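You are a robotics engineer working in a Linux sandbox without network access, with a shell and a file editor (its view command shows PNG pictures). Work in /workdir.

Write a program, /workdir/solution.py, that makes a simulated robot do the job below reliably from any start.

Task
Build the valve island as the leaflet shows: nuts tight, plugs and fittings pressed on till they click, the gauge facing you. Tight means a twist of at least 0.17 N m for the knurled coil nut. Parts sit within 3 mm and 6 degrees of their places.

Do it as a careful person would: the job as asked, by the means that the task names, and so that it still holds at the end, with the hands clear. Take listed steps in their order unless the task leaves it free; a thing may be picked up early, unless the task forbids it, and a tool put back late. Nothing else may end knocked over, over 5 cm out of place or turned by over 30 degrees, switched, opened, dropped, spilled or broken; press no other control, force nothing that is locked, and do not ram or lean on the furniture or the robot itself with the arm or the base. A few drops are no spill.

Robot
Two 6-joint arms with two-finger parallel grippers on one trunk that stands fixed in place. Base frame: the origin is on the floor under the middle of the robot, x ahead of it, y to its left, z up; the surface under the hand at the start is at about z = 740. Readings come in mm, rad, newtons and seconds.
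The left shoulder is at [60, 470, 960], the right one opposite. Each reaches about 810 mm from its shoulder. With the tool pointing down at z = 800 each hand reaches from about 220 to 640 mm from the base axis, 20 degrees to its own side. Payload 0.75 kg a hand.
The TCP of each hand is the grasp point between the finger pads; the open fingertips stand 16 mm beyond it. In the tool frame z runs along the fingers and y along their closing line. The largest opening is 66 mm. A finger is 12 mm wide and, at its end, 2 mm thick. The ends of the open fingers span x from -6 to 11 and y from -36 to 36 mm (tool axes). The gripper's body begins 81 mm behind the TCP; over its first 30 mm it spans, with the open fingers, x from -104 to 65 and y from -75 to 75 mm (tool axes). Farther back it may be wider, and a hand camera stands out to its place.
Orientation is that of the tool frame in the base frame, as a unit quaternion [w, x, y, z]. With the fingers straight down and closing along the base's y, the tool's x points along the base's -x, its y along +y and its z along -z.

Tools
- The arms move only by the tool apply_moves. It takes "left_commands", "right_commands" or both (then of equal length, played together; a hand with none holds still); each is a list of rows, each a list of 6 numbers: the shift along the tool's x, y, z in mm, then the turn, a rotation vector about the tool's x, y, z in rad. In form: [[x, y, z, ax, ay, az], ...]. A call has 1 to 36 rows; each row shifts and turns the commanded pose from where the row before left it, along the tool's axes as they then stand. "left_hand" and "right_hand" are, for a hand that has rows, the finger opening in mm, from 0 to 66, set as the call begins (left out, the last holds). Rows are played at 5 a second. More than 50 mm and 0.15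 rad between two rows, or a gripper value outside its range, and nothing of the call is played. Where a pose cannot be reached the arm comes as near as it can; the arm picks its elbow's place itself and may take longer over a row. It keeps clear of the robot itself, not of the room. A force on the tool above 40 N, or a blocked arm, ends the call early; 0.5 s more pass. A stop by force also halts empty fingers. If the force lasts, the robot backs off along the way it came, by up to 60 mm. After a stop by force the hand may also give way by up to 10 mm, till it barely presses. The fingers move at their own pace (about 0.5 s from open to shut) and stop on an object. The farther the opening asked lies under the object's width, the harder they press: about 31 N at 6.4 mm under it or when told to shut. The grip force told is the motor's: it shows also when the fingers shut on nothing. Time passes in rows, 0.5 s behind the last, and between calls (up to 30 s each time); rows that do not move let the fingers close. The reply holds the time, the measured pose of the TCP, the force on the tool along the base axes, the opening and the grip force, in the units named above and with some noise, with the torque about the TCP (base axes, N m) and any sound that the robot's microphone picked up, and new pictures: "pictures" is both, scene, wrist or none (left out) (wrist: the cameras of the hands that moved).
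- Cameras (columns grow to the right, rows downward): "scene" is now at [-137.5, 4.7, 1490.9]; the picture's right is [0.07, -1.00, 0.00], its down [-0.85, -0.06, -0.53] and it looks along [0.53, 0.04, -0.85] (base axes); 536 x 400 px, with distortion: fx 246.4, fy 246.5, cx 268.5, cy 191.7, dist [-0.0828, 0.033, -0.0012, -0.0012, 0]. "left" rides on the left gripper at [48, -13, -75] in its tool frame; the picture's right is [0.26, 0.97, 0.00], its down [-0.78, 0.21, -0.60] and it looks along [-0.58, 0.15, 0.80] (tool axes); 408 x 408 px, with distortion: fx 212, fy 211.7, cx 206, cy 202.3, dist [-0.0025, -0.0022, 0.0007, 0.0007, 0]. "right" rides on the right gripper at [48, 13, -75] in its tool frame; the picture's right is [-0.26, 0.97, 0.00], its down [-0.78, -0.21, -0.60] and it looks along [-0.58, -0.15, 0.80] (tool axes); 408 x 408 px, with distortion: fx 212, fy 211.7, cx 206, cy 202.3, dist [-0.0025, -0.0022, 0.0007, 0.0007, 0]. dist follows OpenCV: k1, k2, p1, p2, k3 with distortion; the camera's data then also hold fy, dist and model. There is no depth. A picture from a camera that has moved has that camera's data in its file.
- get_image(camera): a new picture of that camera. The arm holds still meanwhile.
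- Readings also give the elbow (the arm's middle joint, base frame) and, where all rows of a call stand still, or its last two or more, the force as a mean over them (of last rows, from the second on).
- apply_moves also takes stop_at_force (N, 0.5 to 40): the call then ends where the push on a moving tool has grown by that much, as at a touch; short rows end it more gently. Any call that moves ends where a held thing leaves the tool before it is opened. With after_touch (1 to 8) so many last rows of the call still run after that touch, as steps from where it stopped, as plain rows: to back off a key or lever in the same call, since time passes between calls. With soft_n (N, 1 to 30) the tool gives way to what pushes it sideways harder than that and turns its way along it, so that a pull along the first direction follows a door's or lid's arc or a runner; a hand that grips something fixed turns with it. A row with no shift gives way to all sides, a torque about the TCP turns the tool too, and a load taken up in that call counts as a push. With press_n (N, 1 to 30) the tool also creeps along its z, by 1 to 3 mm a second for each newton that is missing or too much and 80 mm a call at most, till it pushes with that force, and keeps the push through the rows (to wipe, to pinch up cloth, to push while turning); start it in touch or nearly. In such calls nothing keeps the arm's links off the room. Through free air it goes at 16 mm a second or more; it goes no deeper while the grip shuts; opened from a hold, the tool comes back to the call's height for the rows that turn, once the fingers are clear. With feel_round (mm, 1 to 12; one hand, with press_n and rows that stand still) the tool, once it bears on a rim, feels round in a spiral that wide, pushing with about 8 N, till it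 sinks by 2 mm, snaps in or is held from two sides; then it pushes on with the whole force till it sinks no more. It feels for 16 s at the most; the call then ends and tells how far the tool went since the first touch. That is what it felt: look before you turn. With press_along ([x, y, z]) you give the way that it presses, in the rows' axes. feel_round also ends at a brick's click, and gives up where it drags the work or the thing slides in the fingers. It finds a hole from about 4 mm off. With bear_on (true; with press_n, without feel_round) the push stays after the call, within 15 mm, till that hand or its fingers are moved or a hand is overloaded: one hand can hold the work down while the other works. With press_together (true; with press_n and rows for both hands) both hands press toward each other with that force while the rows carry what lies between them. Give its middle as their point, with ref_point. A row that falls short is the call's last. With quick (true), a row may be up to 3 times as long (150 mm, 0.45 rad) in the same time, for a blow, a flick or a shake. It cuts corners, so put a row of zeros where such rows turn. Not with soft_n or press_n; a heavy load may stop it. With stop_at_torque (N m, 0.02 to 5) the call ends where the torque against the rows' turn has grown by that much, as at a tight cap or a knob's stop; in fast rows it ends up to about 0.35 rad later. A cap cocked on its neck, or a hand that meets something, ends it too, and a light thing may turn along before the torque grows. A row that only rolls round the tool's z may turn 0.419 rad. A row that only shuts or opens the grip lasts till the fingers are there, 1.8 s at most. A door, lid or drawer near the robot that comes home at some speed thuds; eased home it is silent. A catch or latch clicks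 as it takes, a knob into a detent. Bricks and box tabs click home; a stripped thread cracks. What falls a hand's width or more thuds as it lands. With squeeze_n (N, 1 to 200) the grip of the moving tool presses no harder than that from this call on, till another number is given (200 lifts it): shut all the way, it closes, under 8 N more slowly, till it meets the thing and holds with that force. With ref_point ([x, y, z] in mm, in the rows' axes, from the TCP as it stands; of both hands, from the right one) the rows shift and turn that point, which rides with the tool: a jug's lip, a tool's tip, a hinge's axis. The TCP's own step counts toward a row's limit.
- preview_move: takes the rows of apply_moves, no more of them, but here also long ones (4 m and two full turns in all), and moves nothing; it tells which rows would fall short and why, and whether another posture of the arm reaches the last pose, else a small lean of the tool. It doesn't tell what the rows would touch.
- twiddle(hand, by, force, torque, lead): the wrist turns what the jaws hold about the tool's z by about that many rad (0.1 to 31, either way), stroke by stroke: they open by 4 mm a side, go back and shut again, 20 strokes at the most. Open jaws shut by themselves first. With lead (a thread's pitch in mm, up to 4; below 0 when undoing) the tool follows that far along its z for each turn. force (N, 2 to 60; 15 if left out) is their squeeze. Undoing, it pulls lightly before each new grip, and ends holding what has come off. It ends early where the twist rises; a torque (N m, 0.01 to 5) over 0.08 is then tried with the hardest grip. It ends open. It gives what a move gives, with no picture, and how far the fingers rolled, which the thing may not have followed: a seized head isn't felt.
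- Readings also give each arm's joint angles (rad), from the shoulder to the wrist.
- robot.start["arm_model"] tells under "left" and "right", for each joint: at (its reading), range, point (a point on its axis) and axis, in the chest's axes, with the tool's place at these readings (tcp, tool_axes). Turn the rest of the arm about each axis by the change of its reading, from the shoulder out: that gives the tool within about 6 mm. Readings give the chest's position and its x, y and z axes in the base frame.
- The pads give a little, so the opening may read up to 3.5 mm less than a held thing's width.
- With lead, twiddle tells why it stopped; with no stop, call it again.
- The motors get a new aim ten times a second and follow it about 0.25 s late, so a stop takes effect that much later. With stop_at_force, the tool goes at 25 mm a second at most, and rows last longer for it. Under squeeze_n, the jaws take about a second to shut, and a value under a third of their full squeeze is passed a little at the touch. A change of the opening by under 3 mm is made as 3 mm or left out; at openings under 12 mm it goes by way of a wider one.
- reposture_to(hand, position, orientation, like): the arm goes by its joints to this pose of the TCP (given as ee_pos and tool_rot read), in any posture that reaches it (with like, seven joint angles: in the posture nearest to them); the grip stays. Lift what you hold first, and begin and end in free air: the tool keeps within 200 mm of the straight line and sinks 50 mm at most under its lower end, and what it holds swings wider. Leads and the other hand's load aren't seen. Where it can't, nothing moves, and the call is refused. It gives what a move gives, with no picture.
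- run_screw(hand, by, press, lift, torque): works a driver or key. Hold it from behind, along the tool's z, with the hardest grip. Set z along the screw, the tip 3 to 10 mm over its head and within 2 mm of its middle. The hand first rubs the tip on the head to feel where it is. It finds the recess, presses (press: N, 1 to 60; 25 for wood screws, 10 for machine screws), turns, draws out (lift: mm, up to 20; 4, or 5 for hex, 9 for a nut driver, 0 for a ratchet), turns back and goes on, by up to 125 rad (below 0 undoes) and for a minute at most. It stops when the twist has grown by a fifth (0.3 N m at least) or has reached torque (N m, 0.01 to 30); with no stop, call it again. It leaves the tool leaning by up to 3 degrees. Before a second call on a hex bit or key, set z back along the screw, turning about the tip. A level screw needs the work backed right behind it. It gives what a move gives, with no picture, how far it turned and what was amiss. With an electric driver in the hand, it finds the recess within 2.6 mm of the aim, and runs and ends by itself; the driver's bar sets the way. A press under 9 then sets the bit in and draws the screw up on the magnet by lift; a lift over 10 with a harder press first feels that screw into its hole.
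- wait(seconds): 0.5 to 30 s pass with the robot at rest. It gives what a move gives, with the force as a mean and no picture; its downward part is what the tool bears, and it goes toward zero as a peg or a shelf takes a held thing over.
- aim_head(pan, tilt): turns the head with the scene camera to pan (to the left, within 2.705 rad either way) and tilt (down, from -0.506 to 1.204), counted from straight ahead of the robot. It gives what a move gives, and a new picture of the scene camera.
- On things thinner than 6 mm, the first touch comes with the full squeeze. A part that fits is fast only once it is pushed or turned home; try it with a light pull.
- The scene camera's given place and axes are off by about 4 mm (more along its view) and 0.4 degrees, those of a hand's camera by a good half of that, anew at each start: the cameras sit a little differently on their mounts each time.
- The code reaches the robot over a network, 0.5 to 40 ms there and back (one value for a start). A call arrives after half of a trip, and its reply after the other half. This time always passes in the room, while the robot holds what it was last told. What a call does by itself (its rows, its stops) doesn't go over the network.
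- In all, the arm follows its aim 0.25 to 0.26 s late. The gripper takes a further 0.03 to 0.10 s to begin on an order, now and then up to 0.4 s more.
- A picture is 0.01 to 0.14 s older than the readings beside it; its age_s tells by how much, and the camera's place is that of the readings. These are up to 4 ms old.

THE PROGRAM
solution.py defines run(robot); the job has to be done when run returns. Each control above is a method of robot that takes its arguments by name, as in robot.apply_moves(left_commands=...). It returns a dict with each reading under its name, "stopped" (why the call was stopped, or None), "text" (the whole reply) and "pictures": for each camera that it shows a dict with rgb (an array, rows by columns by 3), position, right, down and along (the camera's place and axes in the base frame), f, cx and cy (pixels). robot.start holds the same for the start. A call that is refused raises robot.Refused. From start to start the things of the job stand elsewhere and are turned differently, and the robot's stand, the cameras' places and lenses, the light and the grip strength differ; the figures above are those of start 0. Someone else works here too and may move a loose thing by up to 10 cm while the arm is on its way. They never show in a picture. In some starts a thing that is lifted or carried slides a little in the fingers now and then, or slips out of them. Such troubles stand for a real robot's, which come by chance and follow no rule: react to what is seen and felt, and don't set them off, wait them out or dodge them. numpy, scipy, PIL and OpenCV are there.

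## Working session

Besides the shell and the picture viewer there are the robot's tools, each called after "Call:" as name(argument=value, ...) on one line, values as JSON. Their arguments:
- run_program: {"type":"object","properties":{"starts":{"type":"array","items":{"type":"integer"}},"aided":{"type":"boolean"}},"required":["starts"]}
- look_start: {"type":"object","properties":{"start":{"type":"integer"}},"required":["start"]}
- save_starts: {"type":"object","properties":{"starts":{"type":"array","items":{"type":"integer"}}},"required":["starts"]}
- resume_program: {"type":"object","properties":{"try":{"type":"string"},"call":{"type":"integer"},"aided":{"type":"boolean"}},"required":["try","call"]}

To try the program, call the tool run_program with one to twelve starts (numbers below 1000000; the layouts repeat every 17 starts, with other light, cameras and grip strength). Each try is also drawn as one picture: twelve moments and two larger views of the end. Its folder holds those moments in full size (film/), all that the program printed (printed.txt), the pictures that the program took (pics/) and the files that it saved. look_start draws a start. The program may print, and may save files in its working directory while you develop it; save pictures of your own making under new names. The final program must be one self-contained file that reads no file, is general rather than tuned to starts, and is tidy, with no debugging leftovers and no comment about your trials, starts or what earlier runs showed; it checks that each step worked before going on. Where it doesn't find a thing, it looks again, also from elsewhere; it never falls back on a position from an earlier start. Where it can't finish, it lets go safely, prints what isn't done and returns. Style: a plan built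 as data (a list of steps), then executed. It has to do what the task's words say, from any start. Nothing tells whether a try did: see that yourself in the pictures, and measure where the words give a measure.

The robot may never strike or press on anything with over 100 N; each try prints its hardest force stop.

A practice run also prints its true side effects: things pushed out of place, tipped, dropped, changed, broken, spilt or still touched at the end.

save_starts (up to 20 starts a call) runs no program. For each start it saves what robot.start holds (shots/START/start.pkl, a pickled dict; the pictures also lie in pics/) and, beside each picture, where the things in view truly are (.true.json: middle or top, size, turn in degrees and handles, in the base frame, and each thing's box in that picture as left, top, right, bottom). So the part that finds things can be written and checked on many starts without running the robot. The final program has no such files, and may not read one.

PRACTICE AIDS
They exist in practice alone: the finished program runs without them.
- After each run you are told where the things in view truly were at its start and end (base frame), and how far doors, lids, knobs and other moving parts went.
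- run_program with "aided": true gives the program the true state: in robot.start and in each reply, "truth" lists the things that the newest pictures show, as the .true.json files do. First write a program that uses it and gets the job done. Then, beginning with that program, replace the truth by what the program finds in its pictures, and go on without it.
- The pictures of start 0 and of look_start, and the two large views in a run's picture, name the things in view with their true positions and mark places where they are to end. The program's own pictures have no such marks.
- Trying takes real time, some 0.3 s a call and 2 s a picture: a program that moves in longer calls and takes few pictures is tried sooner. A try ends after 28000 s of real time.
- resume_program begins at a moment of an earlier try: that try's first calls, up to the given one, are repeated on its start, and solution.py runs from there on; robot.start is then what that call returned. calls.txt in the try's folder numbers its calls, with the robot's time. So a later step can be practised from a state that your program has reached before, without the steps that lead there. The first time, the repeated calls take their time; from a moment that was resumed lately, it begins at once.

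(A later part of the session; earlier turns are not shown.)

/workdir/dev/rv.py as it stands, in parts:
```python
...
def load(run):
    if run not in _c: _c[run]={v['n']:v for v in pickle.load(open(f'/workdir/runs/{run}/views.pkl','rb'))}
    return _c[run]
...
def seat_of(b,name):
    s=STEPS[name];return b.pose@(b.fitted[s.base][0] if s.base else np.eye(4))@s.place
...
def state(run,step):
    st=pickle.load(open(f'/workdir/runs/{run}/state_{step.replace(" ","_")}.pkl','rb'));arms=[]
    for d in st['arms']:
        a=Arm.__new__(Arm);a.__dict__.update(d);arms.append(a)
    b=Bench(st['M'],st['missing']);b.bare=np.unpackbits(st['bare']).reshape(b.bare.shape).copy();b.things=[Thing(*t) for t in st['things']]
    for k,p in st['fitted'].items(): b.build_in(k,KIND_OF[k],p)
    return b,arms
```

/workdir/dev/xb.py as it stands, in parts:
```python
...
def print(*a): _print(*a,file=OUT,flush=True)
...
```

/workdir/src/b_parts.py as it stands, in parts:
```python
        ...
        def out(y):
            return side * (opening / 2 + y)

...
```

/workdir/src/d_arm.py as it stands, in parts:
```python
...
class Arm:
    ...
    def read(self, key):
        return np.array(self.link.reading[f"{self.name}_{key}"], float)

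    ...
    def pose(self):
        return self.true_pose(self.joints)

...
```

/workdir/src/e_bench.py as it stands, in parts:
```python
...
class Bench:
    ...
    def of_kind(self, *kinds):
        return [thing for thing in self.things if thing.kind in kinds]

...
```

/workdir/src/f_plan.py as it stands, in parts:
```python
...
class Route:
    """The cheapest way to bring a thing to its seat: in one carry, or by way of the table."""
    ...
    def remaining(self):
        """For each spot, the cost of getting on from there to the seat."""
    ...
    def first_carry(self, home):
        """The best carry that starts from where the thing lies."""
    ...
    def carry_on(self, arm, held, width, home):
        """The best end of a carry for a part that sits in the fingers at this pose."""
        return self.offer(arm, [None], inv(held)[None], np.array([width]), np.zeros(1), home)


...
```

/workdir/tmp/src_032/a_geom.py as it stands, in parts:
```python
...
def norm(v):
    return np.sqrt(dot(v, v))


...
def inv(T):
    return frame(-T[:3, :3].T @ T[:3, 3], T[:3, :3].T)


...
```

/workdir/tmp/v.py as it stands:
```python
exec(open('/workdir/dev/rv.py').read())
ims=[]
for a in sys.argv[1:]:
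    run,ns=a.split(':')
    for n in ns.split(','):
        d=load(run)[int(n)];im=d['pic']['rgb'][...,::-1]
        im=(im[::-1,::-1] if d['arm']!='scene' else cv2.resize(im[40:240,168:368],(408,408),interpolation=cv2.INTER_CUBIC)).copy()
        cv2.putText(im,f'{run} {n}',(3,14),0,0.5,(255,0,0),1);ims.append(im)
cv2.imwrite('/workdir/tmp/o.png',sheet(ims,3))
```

Call:
run_program(starts=[1,2,4,6,7,9,10,13], aided=true)

```text
start 1: the program ran to its end; ended at 3065 s after 1705 calls; force stops 0; side effects: none; picture: runs/033_start1/film.png
truly, at the start (base frame, mm): blue valve middle [479.0, 92.0, 753.0], turned -80.0 degrees; solenoid coil middle [474.0, 220.0, 755.0], turned -80.0 degrees; green valve middle [445.0, 284.0, 753.0], turned -108.0 degrees; solenoid coil middle [658.0, 199.0, 755.0], turned -123.0 degrees; red valve middle [363.0, 74.0, 753.0], turned -112.0 degrees; solenoid coil middle [565.0, 182.0, 755.0], turned -72.0 degrees; knurled coil nut middle [472.0, -158.0, 748.0], turned 124.0 degrees; coil plug middle [407.0, -117.0, 754.0], turned -52.0 degrees; knurled coil nut middle [432.0, -252.0, 748.0], turned 54.0 degrees; coil plug middle [483.0, -305.0, 754.0], turned -85.0 degrees; knurled coil nut middle [407.0, -354.0, 748.0], turned 116.0 degrees; coil plug middle [517.0, -249.0, 754.0], turned -80.0 degrees; bronze silencer middle [599.0, -267.0, 770.0], turned -69.0 degrees; bronze silencer middle [624.0, -332.0, 770.0], turned -69.0 degrees; stem elbow middle [654.0, -253.0, 765.0], turned -69.0 degrees; pressure gauge middle [676.0, -313.0, 778.0], turned -69.0 degrees
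truly, at the end (base frame, mm): blue valve middle [577.0, 2.0, 781.0], turned -89.0 degrees; solenoid coil middle [575.0, 2.0, 809.0], turned -89.0 degrees; green valve middle [577.0, -53.0, 781.0], turned -89.0 degrees; solenoid coil middle [651.0, 99.0, 754.0], turned -113.0 degrees; red valve middle [577.0, -108.0, 781.0], turned -90.0 degrees; solenoid coil middle [576.0, -52.0, 809.0], turned -90.0 degrees; knurled coil nut middle [591.0, 3.0, 840.0], turned 58.0 degrees; coil plug middle [553.0, 2.0, 819.0], turned -89.0 degrees; knurled coil nut middle [539.0, -243.0, 748.0], turned 23.0 degrees; coil plug middle [571.0, -223.0, 751.0], turned 109.0 degrees; knurled coil nut middle [591.0, -53.0, 840.0], turned -179.0 degrees; coil plug middle [553.0, -52.0, 819.0], turned -90.0 degrees; bronze silencer middle [599.0, 53.0, 791.0], turned 104.0 degrees; bronze silencer middle [555.0, 53.0, 791.0], turned -40.0 degrees; stem elbow middle [551.0, -164.0, 786.0], turned -90.0 degrees; pressure gauge middle [603.0, -157.0, 800.0], turned -89.0 degrees
FAILED red coil fit red coil: no hand can bring the coil to its place
FAILED red nut fit red nut: no nut is to be seen
The valve island is built.

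start 2: the program ran to its end; ended at 2755 s after 1523 calls; force stops 0; side effects: none; picture: runs/033_start2/film.png
truly, at the start (base frame, mm): blue valve middle [419.0, 15.0, 753.0], turned -58.0 degrees; solenoid coil middle [527.0, 276.0, 755.0], turned -90.0 degrees; green valve middle [389.0, 201.0, 753.0], turned -118.0 degrees; solenoid coil middle [605.0, 221.0, 755.0], turned -75.0 degrees; red valve middle [516.0, 142.0, 753.0], turned -86.0 degrees; solenoid coil middle [632.0, 133.0, 755.0], turned -102.0 degrees; knurled coil nut middle [394.0, -216.0, 748.0], turned 88.0 degrees; coil plug middle [486.0, -152.0, 754.0], turned -125.0 degrees; knurled coil nut middle [403.0, -320.0, 748.0], turned 118.0 degrees; coil plug middle [555.0, -302.0, 754.0], turned -80.0 degrees; knurled coil nut middle [475.0, -272.0, 748.0], turned 98.0 degrees; coil plug middle [468.0, -365.0, 754.0], turned -104.0 degrees; bronze silencer middle [612.0, -246.0, 770.0], turned -89.0 degrees; bronze silencer middle [613.0, -316.0, 770.0], turned -89.0 degrees; stem elbow middle [668.0, -252.0, 765.0], turned -89.0 degrees; pressure gauge middle [669.0, -315.0, 778.0], turned -89.0 degrees
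truly, at the end (base frame, mm): blue valve middle [577.0, 3.0, 781.0], turned -90.0 degrees; solenoid coil middle [575.0, -53.0, 809.0], turned -90.0 degrees; green valve middle [577.0, -53.0, 781.0], turned -90.0 degrees; solenoid coil middle [640.0, 74.0, 755.0], turned 18.0 degrees; red valve middle [577.0, -107.0, 781.0], turned -90.0 degrees; solenoid coil middle [576.0, 2.0, 809.0], turned -90.0 degrees; knurled coil nut middle [591.0, 3.0, 840.0], turned -14.0 degrees; coil plug middle [553.0, 3.0, 819.0], turned -90.0 degrees; knurled coil nut middle [591.0, -53.0, 840.0], turned 19.0 degrees; coil plug middle [553.0, -53.0, 819.0], turned -91.0 degrees; knurled coil nut middle [591.0, -107.0, 840.0], turned -173.0 degrees; coil plug middle [404.0, -324.0, 751.0], turned 44.0 degrees; bronze silencer middle [651.0, -304.0, 767.0], turned 141.0 degrees; bronze silencer middle [599.0, 53.0, 791.0], turned -116.0 degrees; stem elbow middle [551.0, -164.0, 786.0], turned -88.0 degrees; pressure gauge middle [603.0, -157.0, 800.0], turned -89.0 degrees
FAILED red coil fit red coil: no hand can bring the coil to its place
FAILED front left silencer fit front left silencer: no hand can bring the silencer to its place
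The valve island is built.

start 4: the program ran to its end; ended at 3256 s after 1864 calls; force stops 0; side effects: none; picture: runs/033_start4/film.png
truly, at the start (base frame, mm): blue valve middle [374.0, 10.0, 753.0], turned -128.0 degrees; solenoid coil middle [591.0, 266.0, 755.0], turned -89.0 degrees; green valve middle [503.0, 253.0, 753.0], turned -68.0 degrees; solenoid coil middle [508.0, 173.0, 755.0], turned -102.0 degrees; red valve middle [455.0, 107.0, 753.0], turned -123.0 degrees; solenoid coil middle [623.0, 109.0, 755.0], turned -96.0 degrees; knurled coil nut middle [418.0, -127.0, 748.0], turned 110.0 degrees; coil plug middle [491.0, -116.0, 754.0], turned -75.0 degrees; knurled coil nut middle [331.0, -194.0, 748.0], turned 72.0 degrees; coil plug middle [431.0, -287.0, 754.0], turned -97.0 degrees; knurled coil nut middle [434.0, -229.0, 748.0], turned 86.0 degrees; coil plug middle [469.0, -334.0, 754.0], turned -104.0 degrees; bronze silencer middle [593.0, -284.0, 770.0], turned -76.0 degrees; bronze silencer middle [610.0, -352.0, 770.0], turned -76.0 degrees; stem elbow middle [649.0, -277.0, 765.0], turned -76.0 degrees; pressure gauge middle [664.0, -338.0, 778.0], turned -76.0 degrees
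truly, at the end (base frame, mm): blue valve middle [577.0, 3.0, 781.0], turned -90.0 degrees; solenoid coil middle [576.0, 3.0, 809.0], turned -91.0 degrees; green valve middle [577.0, -53.0, 781.0], turned -90.0 degrees; solenoid coil middle [576.0, -52.0, 809.0], turned -90.0 degrees; red valve middle [577.0, -107.0, 781.0], turned -91.0 degrees; solenoid coil middle [576.0, -107.0, 809.0], turned -91.0 degrees; coil plug middle [553.0, -53.0, 819.0], turned -90.0 degrees; knurled coil nut middle [591.0, -108.0, 840.0], turned -1.0 degrees; coil plug middle [553.0, 3.0, 819.0], turned -91.0 degrees; knurled coil nut middle [591.0, 3.0, 840.0], turned 161.0 degrees; coil plug middle [553.0, -107.0, 819.0], turned -90.0 degrees; bronze silencer middle [599.0, 52.0, 791.0], turned -95.0 degrees; stem elbow middle [551.0, -164.0, 786.0], turned -88.0 degrees; pressure gauge middle [603.0, -157.0, 800.0], turned -90.0 degrees; white star segment middle [483.0, 423.0, 746.0], turned -86.0 degrees; white star segment middle [583.0, 422.0, 746.0], turned -93.0 degrees
FAILED green nut fit green nut: there is no place to set the nut down
FAILED front left silencer fit front left silencer: no hand can bring the silencer to its place
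The valve island is built.

start 6: the program ran to its end; ended at 3525 s after 1797 calls; force stops 0; side effects: none; picture: runs/033_start6/film.png
truly, at the start (base frame, mm): blue valve middle [449.0, 54.0, 753.0], turned -120.0 degrees; solenoid coil middle [624.0, 271.0, 755.0], turned -61.0 degrees; green valve middle [476.0, 256.0, 753.0], turned -106.0 degrees; solenoid coil middle [639.0, 197.0, 755.0], turned -111.0 degrees; red valve middle [371.0, 165.0, 753.0], turned -118.0 degrees; solenoid coil middle [668.0, 98.0, 755.0], turned -85.0 degrees; knurled coil nut middle [415.0, -223.0, 748.0], turned 95.0 degrees; coil plug middle [488.0, -228.0, 754.0], turned -116.0 degrees; knurled coil nut middle [452.0, -285.0, 748.0], turned 94.0 degrees; coil plug middle [511.0, -304.0, 754.0], turned -57.0 degrees; knurled coil nut middle [372.0, -282.0, 748.0], turned 127.0 degrees; coil plug middle [439.0, -370.0, 754.0], turned -84.0 degrees; bronze silencer middle [587.0, -273.0, 770.0], turned -91.0 degrees; bronze silencer middle [586.0, -343.0, 770.0], turned -91.0 degrees; stem elbow middle [643.0, -281.0, 765.0], turned -91.0 degrees; pressure gauge middle [642.0, -344.0, 778.0], turned -91.0 degrees
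truly, at the end (base frame, mm): blue valve middle [577.0, 3.0, 781.0], turned -90.0 degrees; solenoid coil middle [576.0, 3.0, 809.0], turned -90.0 degrees; green valve middle [577.0, -52.0, 781.0], turned -90.0 degrees; solenoid coil middle [722.0, -25.0, 753.0], turned 144.0 degrees; red valve middle [577.0, -107.0, 781.0], turned -90.0 degrees; solenoid coil middle [576.0, -52.0, 809.0], turned -91.0 degrees; knurled coil nut middle [591.0, -107.0, 840.0], turned -161.0 degrees; coil plug middle [553.0, 2.0, 819.0], turned -89.0 degrees; knurled coil nut middle [591.0, 3.0, 840.0], turned 17.0 degrees; coil plug middle [553.0, -52.0, 819.0], turned -91.0 degrees; knurled coil nut middle [591.0, -52.0, 840.0], turned -135.0 degrees; coil plug middle [439.0, -375.0, 754.0], turned -89.0 degrees; bronze silencer middle [599.0, 52.0, 791.0], turned -103.0 degrees; bronze silencer middle [555.0, 52.0, 791.0], turned -25.0 degrees; stem elbow middle [551.0, -164.0, 786.0], turned -89.0 degrees; pressure gauge middle [603.0, -157.0, 800.0], turned -90.0 degrees
FAILED red coil fit red coil: no coil is to be seen
The valve island is built.

start 7: the program ran to its end; ended at 3965 s after 2031 calls; force stops 0; side effects: none; picture: runs/033_start7/film.png
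truly, at the start (base frame, mm): blue valve middle [430.0, 25.0, 753.0], turned -83.0 degrees; solenoid coil middle [628.0, 265.0, 755.0], turned -72.0 degrees; green valve middle [382.0, 176.0, 753.0], turned -85.0 degrees; solenoid coil middle [612.0, 192.0, 755.0], turned -94.0 degrees; red valve middle [500.0, 217.0, 753.0], turned -96.0 degrees; solenoid coil middle [488.0, 115.0, 755.0], turned -70.0 degrees; knurled coil nut middle [480.0, -104.0, 748.0], turned 77.0 degrees; coil plug middle [488.0, -199.0, 754.0], turned -86.0 degrees; knurled coil nut middle [342.0, -260.0, 748.0], turned 102.0 degrees; coil plug middle [522.0, -252.0, 754.0], turned -100.0 degrees; knurled coil nut middle [381.0, -308.0, 748.0], turned 81.0 degrees; coil plug middle [465.0, -291.0, 754.0], turned -67.0 degrees; bronze silencer middle [607.0, -261.0, 770.0], turned -85.0 degrees; bronze silencer middle [614.0, -331.0, 770.0], turned -85.0 degrees; stem elbow middle [664.0, -263.0, 765.0], turned -85.0 degrees; pressure gauge middle [669.0, -326.0, 778.0], turned -85.0 degrees
truly, at the end (base frame, mm): blue valve middle [577.0, 3.0, 781.0], turned -90.0 degrees; solenoid coil middle [576.0, 2.0, 809.0], turned -90.0 degrees; green valve middle [577.0, -53.0, 781.0], turned -90.0 degrees; solenoid coil middle [576.0, -107.0, 809.0], turned -90.0 degrees; red valve middle [577.0, -107.0, 781.0], turned -90.0 degrees; solenoid coil middle [576.0, -53.0, 809.0], turned -90.0 degrees; knurled coil nut middle [591.0, -53.0, 840.0], turned 126.0 degrees; coil plug middle [553.0, -53.0, 819.0], turned -88.0 degrees; knurled coil nut middle [591.0, -107.0, 840.0], turned 169.0 degrees; coil plug middle [553.0, -107.0, 819.0], turned -90.0 degrees; knurled coil nut middle [591.0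, 3.0, 840.0], turned 169.0 degrees; coil plug middle [383.0, -430.0, 751.0], turned 162.0 degrees; stem elbow middle [551.0, -164.0, 786.0], turned -90.0 degrees; pressure gauge middle [603.0, -157.0, 800.0], turned -89.0 degrees; white star segment middle [483.0, 423.0, 746.0], turned -86.0 degrees; fittings block middle [635.0, -297.0, 749.0], turned -83.0 degrees
FAILED front left silencer fit front left silencer: no silencer is to be seen
The valve island is built.

start 9: the program ran to its end; ended at 3807 s after 2066 calls; force stops 1, the hardest at 40 N; side effects: none; picture: runs/033_start9/film.png
truly, at the start (base frame, mm): blue valve middle [503.0, 101.0, 753.0], turned -129.0 degrees; solenoid coil middle [578.0, 281.0, 755.0], turned -88.0 degrees; green valve middle [449.0, 271.0, 753.0], turned -99.0 degrees; solenoid coil middle [595.0, 210.0, 755.0], turned -98.0 degrees; red valve middle [398.0, 83.0, 753.0], turned -100.0 degrees; solenoid coil middle [596.0, 143.0, 755.0], turned -87.0 degrees; knurled coil nut middle [369.0, -194.0, 748.0], turned 90.0 degrees; coil plug middle [426.0, -195.0, 754.0], turned -111.0 degrees; knurled coil nut middle [425.0, -276.0, 748.0], turned 99.0 degrees; coil plug middle [502.0, -287.0, 754.0], turned -98.0 degrees; knurled coil nut middle [415.0, -334.0, 748.0], turned 92.0 degrees; coil plug middle [549.0, -338.0, 754.0], turned -78.0 degrees; bronze silencer middle [626.0, -264.0, 770.0], turned -99.0 degrees; bronze silencer middle [615.0, -333.0, 770.0], turned -99.0 degrees; stem elbow middle [680.0, -280.0, 765.0], turned -99.0 degrees; pressure gauge middle [670.0, -342.0, 778.0], turned -99.0 degrees
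truly, at the end (base frame, mm): blue valve middle [577.0, 3.0, 781.0], turned -90.0 degrees; solenoid coil middle [576.0, -52.0, 809.0], turned -90.0 degrees; green valve middle [577.0, -52.0, 781.0], turned -90.0 degrees; solenoid coil middle [576.0, 3.0, 809.0], turned -90.0 degrees; red valve middle [577.0, -107.0, 781.0], turned -90.0 degrees; solenoid coil middle [575.0, -108.0, 809.0], turned -90.0 degrees; knurled coil nut middle [438.0, -175.0, 751.0], turned 81.0 degrees; coil plug middle [428.0, -202.0, 754.0], turned -107.0 degrees; knurled coil nut middle [591.0, 3.0, 840.0], turned 169.0 degrees; coil plug middle [553.0, -52.0, 819.0], turned -90.0 degrees; knurled coil nut middle [591.0, -52.0, 840.0], turned -177.0 degrees; coil plug middle [553.0, 3.0, 819.0], turned -89.0 degrees; bronze silencer middle [599.0, 53.0, 791.0], turned -142.0 degrees; bronze silencer middle [555.0, 53.0, 791.0], turned -166.0 degrees; stem elbow middle [551.0, -164.0, 786.0], turned -89.0 degrees; pressure gauge middle [603.0, -157.0, 800.0], turned -90.0 degrees
FAILED red nut fit red nut: no hand can bring the nut to its place
FAILED red plug fit red plug: no hand can bring the plug to its place
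The valve island is built.

start 10: the program ran to its end; ended at 2907 s after 1670 calls; force stops 0; side effects: none; picture: runs/033_start10/film.png
truly, at the start (base frame, mm): blue valve middle [480.0, 66.0, 753.0], turned -90.0 degrees; solenoid coil middle [647.0, 250.0, 755.0], turned -115.0 degrees; green valve middle [443.0, 274.0, 753.0], turned -81.0 degrees; solenoid coil middle [636.0, 185.0, 755.0], turned -73.0 degrees; red valve middle [381.0, 144.0, 753.0], turned -73.0 degrees; solenoid coil middle [533.0, 135.0, 755.0], turned -111.0 degrees; knurled coil nut middle [457.0, -147.0, 748.0], turned 101.0 degrees; coil plug middle [517.0, -222.0, 754.0], turned -60.0 degrees; knurled coil nut middle [375.0, -177.0, 748.0], turned 85.0 degrees; coil plug middle [437.0, -264.0, 754.0], turned -68.0 degrees; knurled coil nut middle [385.0, -301.0, 748.0], turned 106.0 degrees; coil plug middle [461.0, -321.0, 754.0], turned -95.0 degrees; bronze silencer middle [606.0, -263.0, 770.0], turned -60.0 degrees; bronze silencer middle [641.0, -324.0, 770.0], turned -60.0 degrees; stem elbow middle [658.0, -241.0, 765.0], turned -60.0 degrees; pressure gauge middle [689.0, -296.0, 778.0], turned -60.0 degrees
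truly, at the end (base frame, mm): blue valve middle [577.0, 3.0, 781.0], turned -90.0 degrees; solenoid coil middle [576.0, -52.0, 809.0], turned -91.0 degrees; green valve middle [577.0, -53.0, 781.0], turned -90.0 degrees; solenoid coil middle [669.0, 31.0, 754.0], turned 23.0 degrees; red valve middle [577.0, -107.0, 781.0], turned -90.0 degrees; solenoid coil middle [576.0, 3.0, 809.0], turned -91.0 degrees; knurled coil nut middle [591.0, -107.0, 840.0], turned 133.0 degrees; coil plug middle [553.0, -52.0, 819.0], turned -91.0 degrees; knurled coil nut middle [591.0, 3.0, 840.0], turned 143.0 degrees; coil plug middle [553.0, 3.0, 819.0], turned -90.0 degrees; knurled coil nut middle [591.0, -52.0, 840.0], turned -15.0 degrees; coil plug middle [571.0, -325.0, 751.0], turned -158.0 degrees; bronze silencer middle [583.0, -233.0, 748.0], turned 114.0 degrees; bronze silencer middle [599.0, 53.0, 791.0], turned -81.0 degrees; stem elbow middle [551.0, -164.0, 786.0], turned -91.0 degrees; pressure gauge middle [603.0, -157.0, 800.0], turned -90.0 degrees
FAILED red coil fit red coil: no hand can bring the coil to its place
FAILED front left silencer fit front left silencer: no hand can bring the silencer to its place
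The valve island is built.

start 13: the program ran to its end; ended at 4726 s after 2270 calls; force stops 0; side effects: none; picture: runs/033_start13/film.png
truly, at the start (base frame, mm): blue valve middle [410.0, 76.0, 753.0], turned -89.0 degrees; solenoid coil middle [669.0, 291.0, 755.0], turned -95.0 degrees; green valve middle [460.0, 136.0, 753.0], turned -96.0 degrees; solenoid coil middle [587.0, 206.0, 755.0], turned -94.0 degrees; red valve middle [496.0, 228.0, 753.0], turned -120.0 degrees; solenoid coil middle [586.0, 149.0, 755.0], turned -113.0 degrees; knurled coil nut middle [364.0, -157.0, 748.0], turned 99.0 degrees; coil plug middle [467.0, -198.0, 754.0], turned -72.0 degrees; knurled coil nut middle [436.0, -256.0, 748.0], turned 68.0 degrees; coil plug middle [460.0, -322.0, 754.0], turned -52.0 degrees; knurled coil nut middle [404.0, -369.0, 748.0], turned 92.0 degrees; coil plug middle [527.0, -266.0, 754.0], turned -112.0 degrees; bronze silencer middle [618.0, -276.0, 770.0], turned -80.0 degrees; bronze silencer middle [631.0, -344.0, 770.0], turned -80.0 degrees; stem elbow middle [675.0, -272.0, 765.0], turned -80.0 degrees; pressure gauge middle [686.0, -335.0, 778.0], turned -80.0 degrees
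truly, at the end (base frame, mm): blue valve middle [577.0, 2.0, 781.0], turned 89.0 degrees; solenoid coil middle [575.0, -107.0, 809.0], turned -90.0 degrees; green valve middle [577.0, -53.0, 781.0], turned -90.0 degrees; solenoid coil middle [576.0, -52.0, 809.0], turned -90.0 degrees; red valve middle [577.0, -108.0, 781.0], turned -90.0 degrees; solenoid coil middle [575.0, 3.0, 809.0], turned -90.0 degrees; knurled coil nut middle [591.0, -108.0, 840.0], turned -56.0 degrees; coil plug middle [553.0, -53.0, 819.0], turned -89.0 degrees; knurled coil nut middle [591.0, 3.0, 840.0], turned -19.0 degrees; coil plug middle [553.0, 3.0, 819.0], turned -92.0 degrees; knurled coil nut middle [591.0, -53.0, 840.0], turned -179.0 degrees; coil plug middle [637.0, -259.0, 770.0], turned 174.0 degrees; bronze silencer middle [555.0, 53.0, 791.0], turned -152.0 degrees; bronze silencer middle [599.0, 52.0, 791.0], turned -111.0 degrees; stem elbow middle [551.0, -164.0, 786.0], turned -89.0 degrees; pressure gauge middle [781.0, -234.0, 750.0], turned -122.0 degrees
FAILED red plug fit red plug: no plug is to be seen
FAILED rear right gauge fit rear right gauge: no hand can bring the gauge to its place
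The valve island is built.
```

```bash
cd /workdir; cat > dev/sum4.sh <<'E'
#!/bin/bash
# sum4.sh RUN "step name" [lines]: condensed story of one step
awk -v s="===== fit $2" 'index($0,"=====")>0{on=index($0,s)>0} on' /workdir/runs/$1/out.txt | grep -E "INJECT|examined|truth|  settle [a-z]|TROUBLE|put down|take |FAILED|rummage|landed" | grep -v "injected slip" | sed -E 's/array//g; s/np.float64//g; s/ t[0-9]* c[0-9]*//; s/np\.//g; s/^\[[0-9]* (p[0-9]*)\]/\1/; s/ +/ /g; s/\(([0-9.]*)\)/\1/g; s/([0-9][0-9])\.[0-9]*/\1/g' | cut -c1-135 | head -${3:-8}
E
chmod +x dev/sum4.sh; for r in 1 2 10 6; do echo "# $r"; dev/sum4.sh 033_start$r "red coil" 6; done; echo "# 13";  dev/sum4.sh 033_start13 "blue valve" 22; python tmp/p2.py "033_start1:blue nut:coil:red coil" "033_start2:blue nut:coil:red coil" "033_start10:blue nut:coil:red coil"
```

```text
# 1
p93 take coil left 11 [667 193 739] [-1. 0. 18] False
p95 put down coil [455 34 740] 10
p95 TROUBLE the left arm was stopped in row 9 (left hand): the held thing left the tool; the commanded pose is now the measured one
p101 settle coil 0.9 [(662, 0.9, False), (69, 0.49, False), (21, 0.44, True_)]
p101 examined coil 0.9 (([649, 100, 752]), ([ 0.01, 1. , -0. ]), -86)
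p101 truth solenoid coil [651, 99, 754] tilt 90 heading -23
# 2
p90 TROUBLE no hand can bring the coil to its place
p94 settle coil 0.81 [(382, 0.81, False), (3, 0.46, True), (-19, 0.52, True_)]
p94 examined coil 0.81 (([634, 72, 754]), ([-0., 0., -1.]), -73)
p94 truth solenoid coil [640, 74, 755] tilt 180 heading 108
p94 TROUBLE no hand can bring the coil to its place
p98 settle coil 0.81 [(395, 0.81, False), (8, 0.45, True_), (-41, 0.49, True_)]
# 10
p107 TROUBLE no hand can bring the coil to its place
p111 settle coil 0.96 [(801, 0.96, False), (249, 0.64, False), (200, 0.5, False)]
p111 examined coil 0.96 (([660, 34, 751]), ([ 0.01, -1. , 0. ]), -159)
p111 truth solenoid coil [669, 31, 754] tilt 90 heading 113
p111 TROUBLE no hand can bring the coil to its place
p115 settle coil 0.93 [(774, 0.93, False), (214, 0.62, False), (201, 0.57, True_)]
# 6
p145 rummage coil [677 -39 796 ] 0.49 (([683, -36, 790]), 86)
p145 rummage coil [653 -51 820 ] 0.49 (([683, -36, 790]), 86)
p145 TROUBLE no coil is to be seen
p149 rummage coil [589 -27 824 ] 0.38 (([591, -28, 827]), 147)
p149 rummage coil [597 12 792 ] 0.38 (([591, -28, 827]), 147)
p149 TROUBLE no coil is to be seen
# 13
p11 take blue valve left 5.4 [426 90 739] [-5. 0. 17] True
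p13 INJECT drop blue valve 8 14 [567 20 853]
p19 settle blue valve 0.94 [(703, 0.94, False), (691, 0.95, False), (538, 0.82, False)]
p19 examined blue valve 0.94 (([418, 96, 753]), ([ 0. , 1. , -0.01]), 158)
p19 truth blue valve [415, 84, 754] tilt 90 heading -159
p19 take blue valve left 28 [400 89 753] [-14 0. 13] False
p21 put down blue valve [351 55 753 ] 27
p22 landed [ 0.96 -0.29 0.46 -0.15 0.02 0.54]
p26 settle blue valve 0.95 [(841, 0.95, False), (763, 0.95, False), (658, 0.85, False)]
p26 examined blue valve 0.95 (([370, 49, 752]), ([-0. , 1. , 0.01]), 120)
p26 truth blue valve [368, 36, 754] tilt 90 heading -150
p26 take blue valve right 16 [352 55 752] [-14 0. 13] False
p28 take blue valve right 28 [388 44 753] [-14 0. 13] False
p30 put down blue valve [340 10 786 ] 27
p31 landed [-0.46 2.02 0.18 0.03 0.39 0.05]
p31 take blue valve left 15 [342 9.5 786 ] [-5. 0. 17] False
p33 put down blue valve [382 57 740] 14
p34 landed [-1.79 1.29 -0.46 0.27 0.39 -0.3 ]
p34 take blue valve left 5.1 [380 57 740] [-5. 0. 17] True
p36 take blue valve left 5.8 [356 44 740] [-15 0. 19] True
p38 take blue valve left 5.3 [379 56 740] [-5. 0. 21] True
p40 TROUBLE no steady grasp is found for the blue valve
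033_start1:blue nut:coil:red coil [665.38  86.35 752.75] inf inf remaining 10.0 3 s
   left reach 0 of 104 free 0
   right reach 0 of 104 free 0
033_start2:blue nut:coil:red coil [639.42  57.26 769.06] inf inf remaining 10.0 2 s
   left reach 15 of 442 free 0
   right reach 0 of 442 free 0
033_start10:blue nut:coil:red coil [640.74  43.25 752.11] inf inf remaining 10.0 2 s
   left reach 0 of 104 free 0
   right reach 0 of 104 free 0
```

View /workdir/tmp/o.png

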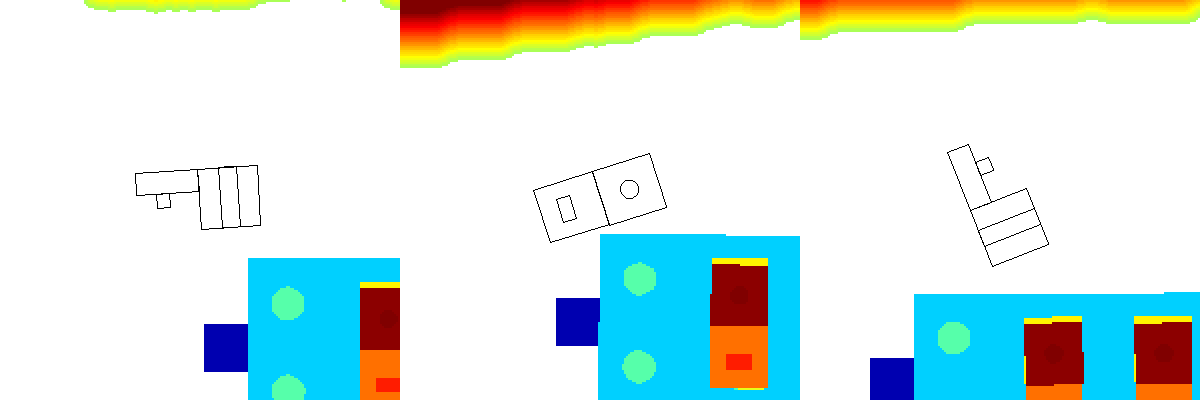

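```bash
cd /workdir && grep -E "p2[6-9] " runs/033_start13/out.txt | grep -v register | cut -c1-150; for r in 2 4 7 10; do echo "# $r"; grep -E "INJECT drop silencer|left the tool; the c.*\['" runs/033_start$r/out.txt | cut -c1-100 | tail -3;  dev/sum4.sh 033_start$r "front left silencer" 6 | grep -v settle; done; python tmp/v.py 033_start13:23,24,25,26,27,28
```

```text
[138 p26 t241 c35] lost blue valve
[138 p26 t241 c38]   settle blue valve 0.95 [(841, np.float64(0.95), False), (763, np.float64(0.95), False), (658, np.float64(0.85), False)]
[138 p26 t241 c38]   examined blue valve 0.95 (array([370.42,  49.69, 752.94]), array([-0.  ,  1.  ,  0.01]), 120)
[138 p26 t241 c38]   truth blue valve [368.0, 36.0, 754.0] tilt 90 heading -150.0
[138 p26 t241 c48] take blue valve right 16.7 [352.13  55.46 752.84] [-14.   0.  13.] False
[144 p27 t268 c49]   match blue valve 1.0 (array([388.11,  44.98, 753.93]), -60, 90)
[146 p28 t269 c59] take blue valve right 28.1 [388.11  44.98 753.93] [-14.   0.  13.] False
[150 p29 t288 c59]   match blue valve 1.0 (array([388.08,  45.66, 753.65]), -60, 90)
# 2
[1066 p192 t1934 c226] INJECT drop silencer 8 31 [ 586.03 -182.99  869.9 ]
p211 TROUBLE no hand can bring the silencer to its place
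p215 examined silencer 0.78 (([ 643, -305, 767]), ([ 1. , -0.09, -0.03]), -23)
p215 truth bronze silencer [651, -305, 767] tilt 93 heading -129
p215 TROUBLE no hand can bring the silencer to its place
# 4
[1200 p204 t1986 c151] INJECT drop silencer 7 31 [ 583.81 -234.11  859.08]
[1294 p220 t2139 c161] INJECT drop silencer 3 16 [ 608.94 -148.57  885.1 ]
p218 take silencer right 16 [ 628 -210 749] [ 0. 0. 30] False
p220 put down silencer [422 -30 747 ] 13
p220 INJECT drop silencer 3 16 [ 608 -148 885 ]
p227 rummage silencer [ 556 -325 856 ] 0.0 (([ 542, -320, 856]), 162)
p227 rummage silencer [ 640 -225 856 ] 0.0 (([ 542, -320, 856]), 162)
p227 rummage silencer [ 638 -168 748 ] 0.5 (([ 638, -170, 749]), 21)
# 7
[1314 p236 t2482 c396] INJECT drop silencer 6 40 [ 606.5  -222.12  840.48]
[1428 p257 t2677 c418] INJECT drop silencer 9 18 [603.8  -48.03 874.32]
p255 take silencer right 4.5 [ 610 -324 747] [ 0. 0. 30] True
p257 INJECT drop silencer 9 18 [603 -48 874]
p264 rummage silencer [ 566 -322 856 ] 0.27 (([ 560, -309, 848]), 103)
p264 rummage silencer [ 578 -366 824 ] 0.27 (([ 560, -309, 848]), 103)
p264 rummage silencer [551 41 848 ] 0.38 (([557, 27, 847 ]), 75)
p264 rummage silencer [507 -6.51 844 ] 0.38 (([557, 27, 847 ]), 75)
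# 10
[1264 p230 t2189 c229] INJECT drop silencer 20 40 [ 558.74 -105.59  897.5 ]
p249 TROUBLE no hand can bring the silencer to its place
p253 examined silencer 0.77 (([ 575, -228, 747]), ([ 1. , 0. , -0.07]), 28)
p253 truth bronze silencer [582, -232, 748] tilt 93 heading -155
p253 TROUBLE no hand can bring the silencer to its place
```

View /workdir/tmp/o.png

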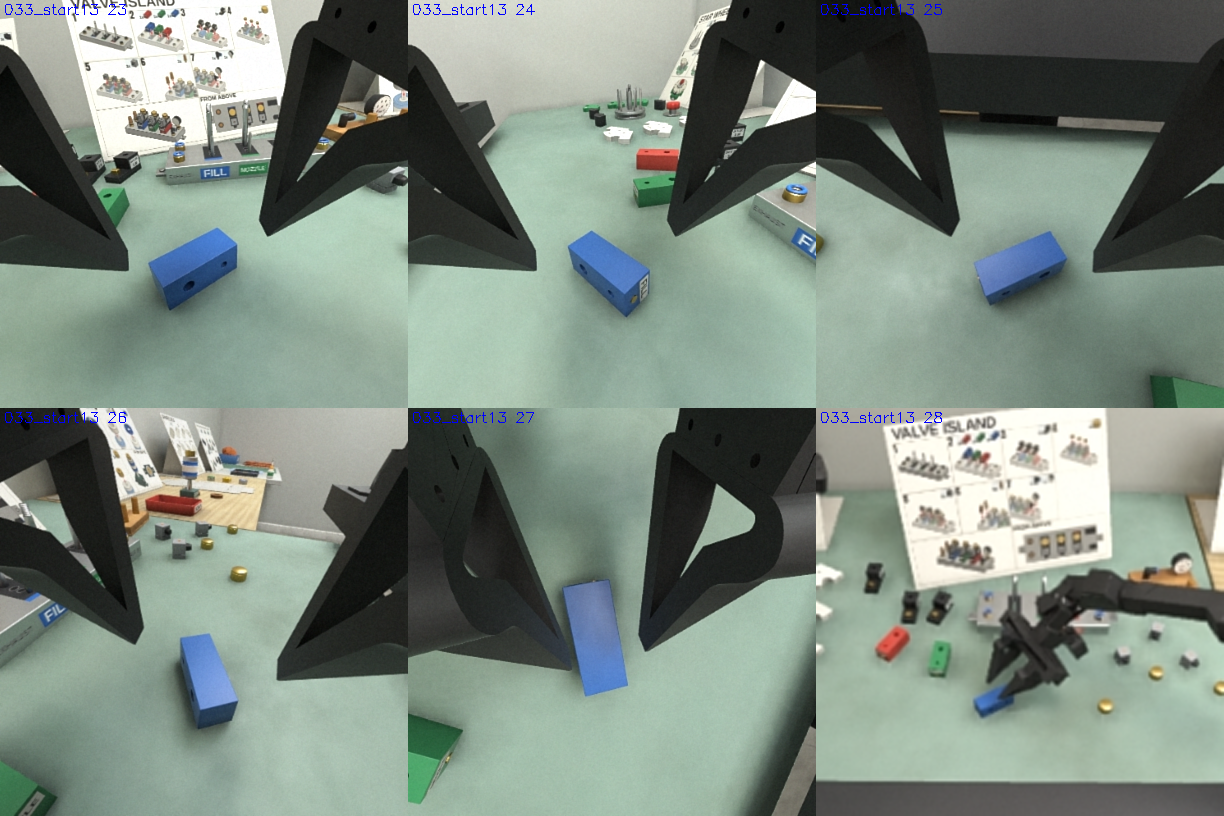

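```bash
cd /workdir && for a in "1:red nut" "4:green nut" "9:red nut" "9:red plug" "13:red plug" "13:rear right gauge"; do echo "# $a"; dev/sum4.sh 033_start${a%%:*} "${a##*:}" 14 | grep -v "settle\|rummage" | head -8; done; python tmp/p2.py "033_start10:front right elbow:silencer:front left silencer" "033_start9:blue plug:nut:red nut" "033_start2:front right elbow:silencer:front left silencer" 2>&1 | cut -c1-150
```

```text
# 1:red nut
p167 TROUBLE no nut is to be seen
p175 examined nut 0.0 None
p175 truth knurled coil nut [535, -245, 748] tilt 0 heading 114
p175 TROUBLE no nut is to be seen
p181 examined nut 0.0 None
p181 truth knurled coil nut [535, -245, 748] tilt 0 heading 114
p181 TROUBLE no nut is to be seen
p188 examined nut 0.0 None
# 4:green nut
p126 take nut right 4.1 [ 327 -192 739] [0. 0. 8.] True
p128 INJECT drop nut 6 21 [ 427 -140 788]
p134 examined nut 0.88 (([ 406, -205, 748]), ([ 0., 0., -1.]), -180)
p134 truth knurled coil nut [410, -208, 748] tilt 180 heading 78
p134 take nut right 6.7 [434 -93 750] [0. 0. 8.] True
p137 TROUBLE there is no place to set the nut down
p137 TROUBLE there is no place to set the nut down
p137 TROUBLE there is no place to set the nut down
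# 9:red nut
p165 TROUBLE no hand can bring the nut to its place
p169 examined nut 0.93 (([ 430, -176, 751]), ([1. , 0. , 0.01]), -16)
p169 truth knurled coil nut [438, -175, 751] tilt 90 heading 171
p169 TROUBLE no hand can bring the nut to its place
p173 examined nut 0.92 (([ 431, -176, 751]), ([ 1., 0., -0.]), -127)
p173 truth knurled coil nut [438, -175, 751] tilt 90 heading 171
p173 TROUBLE no hand can bring the nut to its place
p177 examined nut 0.93 (([ 431 , -176, 751]), ([1. , 0. , 0.01]), -28)
# 9:red plug
p231 TROUBLE no hand can bring the plug to its place
p235 examined plug 0.91 (([ 420, -203, 753 ]), ([0. , 0.02, 1. ]), -17)
p235 truth coil plug [428, -202, 754] tilt 0 heading -17
p235 take plug right 63 [ 425 -204 738] [ 0. 0. 19] False
p237 TROUBLE no hand can bring the plug to its place
p241 examined plug 0.95 (([ 420, -203, 752]), ([0. , 0.02, 1. ]), -17)
p241 truth coil plug [428, -202, 754] tilt 0 heading -17
p241 TROUBLE no hand can bring the plug to its place
# 13:red plug
p273 TROUBLE no plug is to be seen
p281 examined plug 0.0 None
p281 truth coil plug [553, 3.0, 819] tilt 0 heading -2.0
p281 TROUBLE no plug is to be seen
# 13:rear right gauge
p394 take gauge right 3.6 [ 683 -322 746] [ 0. 0. 42] True
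p396 INJECT drop gauge 5 10 [ 620 -175 800]
p402 examined gauge 0.85 (([ 780, -223, 748]), ([ 1. , 0.01, -0. ]), -161)
p402 truth pressure gauge [781, -234, 750] tilt 90 heading -32
p402 TROUBLE no hand can bring the gauge to its place
p406 examined gauge 0.81 (([ 779, -223, 748]), ([1. , 0.01, 0. ]), -110)
p406 truth pressure gauge [781, -234, 750] tilt 90 heading -32
p406 TROUBLE no hand can bring the gauge to its place
033_start10:front right elbow:silencer:front left silencer [ 554.54 -238.61  749.26] inf inf remaining 11.8 1 s
   left reach 0 of 6988 free 0
   right reach 2794 of 6988 free 0
033_start9:blue plug:nut:red nut [ 438.85 -177.46  751.38] inf inf remaining 12.3 1 s
   left reach 0 of 680 free 0
   right reach 500 of 680 free 0
033_start2:front right elbow:silencer:front left silencer [ 627.63 -321.75  768.49] inf inf remaining 11.9 1 s
   left reach 0 of 7252 free 0
   right reach 2406 of 7252 free 0
```

View /workdir/tmp/o.png

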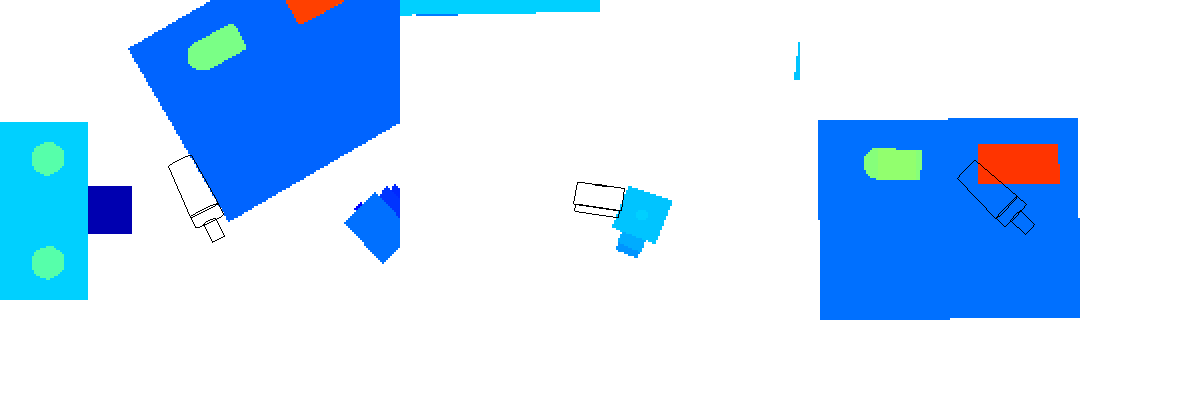

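```bash
cd /workdir && f(){ grep -E "$2" runs/033_start$1/out.txt | grep -v "register\|  low\|settle \[" | sed -E 's/array//g; s/np.float64//g; s/ t[0-9]* c[0-9]*//; s/np\.//g; s/ +/ /g; s/([0-9][0-9])\.[0-9]*/\1/g' | cut -c1-140 | head -$3; }; f 4 " p(10[0-9]|11[0-9]|12[0-5]) .*(nut|landed)" 14; f 4 " p13[4-7] " 12; echo; f 1 " p17[1-5] " 6; echo; f 13 " p2(5[5-9]|6[0-9]|7[0-3]) .*(INJ|plug)" 12
```

```text
[619 p104] landed [ 1.08 0.3 -0.52 -0.09 -0.16 -0.03]
[639 p107] landed [-0.66 0.72 0.58 0.03 -0.14 0.04]
[678 p113] ===== fit blue nut
[678 p113] STEP fit blue nut 0
[678 p113] take nut right 4.8 [ 414 -125 739] [0. 0. 8.] True
[682 p114] match nut 0.97 (([ 414, -123, 739]), 130, 0)
[691 p115] INJECT drop nut 10 20 [541 -41 834]
[693 p115] lost nut
[695 p115] STEP fit blue nut 1
[703 p117] match nut 0.96 (([435, -93, 751]), -111, 90)
[721 p121] lost nut
[721 p121] settle nut 0.92 [(286, (0.93), False), (215, (0.83), False)]
[721 p121] examined nut 0.93 (([ 432, -100, 750]), ([ 1. , -0.01, 0. ]), 135)
[721 p121] truth knurled coil nut [436, -103, 751] tilt 90 heading -111
[793 p134] lost nut
[793 p134] settle nut 0.88 [(270, (0.88), False), (130, (0.73), False)]
[793 p134] examined nut 0.88 (([ 406, -205, 748]), ([ 0., 0., -1.]), -180)
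[793 p134] truth knurled coil nut [410, -208, 748] tilt 180 heading 78
[793 p134] take nut right 6.7 [434 -93 750] [0. 0. 8.] True
[797 p135] match nut 0.96 (([435, -93, 750]), 157, 90)
[801 p136] miss [-0.19 1.31 -0.11]
[802 p136] shut 22 33
[807 p137] hold 0.83 59 [-0.64 -0.2 0.73 1.22 -0.93 -1.18]
[807 p137] trouble raised: there is no place to set the nut down
[807 p137] TROUBLE there is no place to set the nut down
[808 p137] trouble raised: there is no place to set the nut down

[943 p171] match nut 0.98 (([ 533 , -242, 739]), 0, 0)
[960 p175] lost nut
[960 p175] settle nut 0.77 [(124, (0.77), True), (101, (0.66), True)]
[960 p175] examined nut 0.0 None
[960 p175] truth knurled coil nut [535, -245, 748] tilt 0 heading 114
[960 p175] trouble raised: no nut is to be seen

[1402 p255] INJECT drop plug 8 18 [562 -83 866]
[1404 p255] lost plug
[1406 p255] STEP fit green plug 1
[1414 p257] match plug 0.87 (([ 507, -126, 750 ]), -3, 90)
[1414 p257] match plug 0.58 (([585, 421, 750]), -71, 90)
[1414 p257] match plug 0.51 (([ 764, -172, 739]), -176, 0)
[1431 p261] lost plug
[1431 p261] settle plug 0.91 [(491, (0.91), False), (351, (0.83), False), (347, (0.9), True_)]
[1431 p261] examined plug 0.91 (([ 502, -141, 749]), ([-0. , 1. , -0.01]), -3)
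[1431 p261] truth coil plug [502, -154, 751] tilt 90 heading -173
[1431 p261] take plug right 15 [ 507 -127 749] [ 0. 0. 14] False
[1436 p262] match plug 0.91 (([ 507, -126, 749]), -3, 91)
```

```bash
cd /workdir && python - <<'E' 2>&1 | cut -c1-170
exec(open('/workdir/dev/rv.py').read())
B,arms=state('033_start4','fit green nut');d=load('033_start4')[137]
t=[t for t in B.of_kind('nut') if norm(t.pose[:2,3]-(434,-93))<10][0];held=d['load'][1];print(held.round(2), d['tool'].round(2))
r=Route(B,arms,t,seat_of(B,'green nut'));S,aw=r.spots
print(len(S),np.unique(aw.round()),r.remaining.min(),np.unique(S[:,2,:3].round(1),axis=0))
c=r.first_carry(True);print(c.cost,c.arm.name,inv(c.grasp).round(2))
print(r.carry_on(arms[1],held,22,True).cost,r.carry_on(arms[1],held,22,False).cost)
E
grep -E " p13[78] " runs/033_start4/out.txt | cut -c1-120 | uniq -f4 | tail -4; grep -E "INJECT drop plug|lost plug|left the tool; the c.*\[|examined plug|===== fit .* plug" runs/033_start13/out.txt | sed -E 's/array//g; s/ +/ /g' | cut -c1-130 | tail -14; tail -3 runs/033_start4/out.txt | cut -c1-100
```

```text
[[-0.72 -0.   -0.69  8.25]
 [ 0.    1.    0.   -0.  ]
 [ 0.69 -0.   -0.72 17.09]
 [ 0.    0.    0.    1.  ]] [[ -0.36  -0.87   0.35 585.15]
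 [ -0.63   0.5    0.59 -56.94]
 [ -0.69  -0.    -0.73 879.31]
 [  0.     0.     0.     1.  ]]
720 [0. 2.] 12.817095137659685 [[-0.  0. -1.]
 [ 0.  0.  1.]
 [ 1.  0.  0.]]
6.71415911156083 right [[-0.72  0.   -0.69  8.96]
 [ 0.    1.    0.    0.  ]
 [ 0.69  0.   -0.72 18.75]
 [ 0.    0.    0.    1.  ]]
51.47561440707676 46.53011966678057
[834 p137 t1380 c115] ===== fit red nut
[834 p137 t1380 c115] STEP fit red nut 0
[834 p137 t1380 c115] take nut right 5.3 [ 593.51  -63.08 1036.83] [0. 0. 8.] True
[838 p138 t1385 c115]   match nut 0.01 (array([ 581.6 ,  -49.72, 1036.94]), 50, 3)
[1583 p289 t2971 c605] lost plug
[1583 p289 t2971 c639] examined plug 0.57 (([703.19, 131.07, 792.99]), ([0.82, 0.52, 0.23]), -157)
[1618 p297 t3085 c668] lost plug
[1618 p297 t3085 c699] examined plug 0.54 (([705.73, 132.75, 802.72]), ([0.5 , 0.87, 0.03]), -178)
[1652 p305 t3201 c729] lost plug
[1652 p305 t3201 c761] examined plug 0.53 (([712.25, 136.72, 797.36]), ([ 0.84, -0.15, 0.53]), -150)
[1687 p313 t3318 c791] lost plug
[1687 p313 t3318 c823] examined plug 0.58 (([704.94, 121.77, 792.41]), ([ 0.91, -0.37, 0.15]), 161)
[1722 p321 t3444 c855] lost plug
[1722 p321 t3444 c888] examined plug 0.36 (([704.92, 138.06, 790.18]), ([-0.91, -0.14, -0.38]), 19)
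[1758 p329 t3575 c922] lost plug
[1758 p329 t3575 c956] examined plug 0.57 (([701.63, 130.69, 784.37]), ([ 0.84, -0.52, -0.14]), 103)
[2057 p385 t4162 c1055] lost plug
[2057 p385 t4162 c1088] examined plug 0.69 (([753.56, -96.56, 752.44]), ([0.94, 0.07, 0.33]), 180)
[1862 p334 t3252 c469]   register False 0.85 683 [-0.16 -0.01 -0.02 -0.17 -0.16 -0.05]
[1862 p334 t3252 c469]   inspect rear right gauge 0.92 89 [ 0.46  0.07 -1.88 -0.11 -1.08  0.01]
[1864 p334 t3256 c469] END
```

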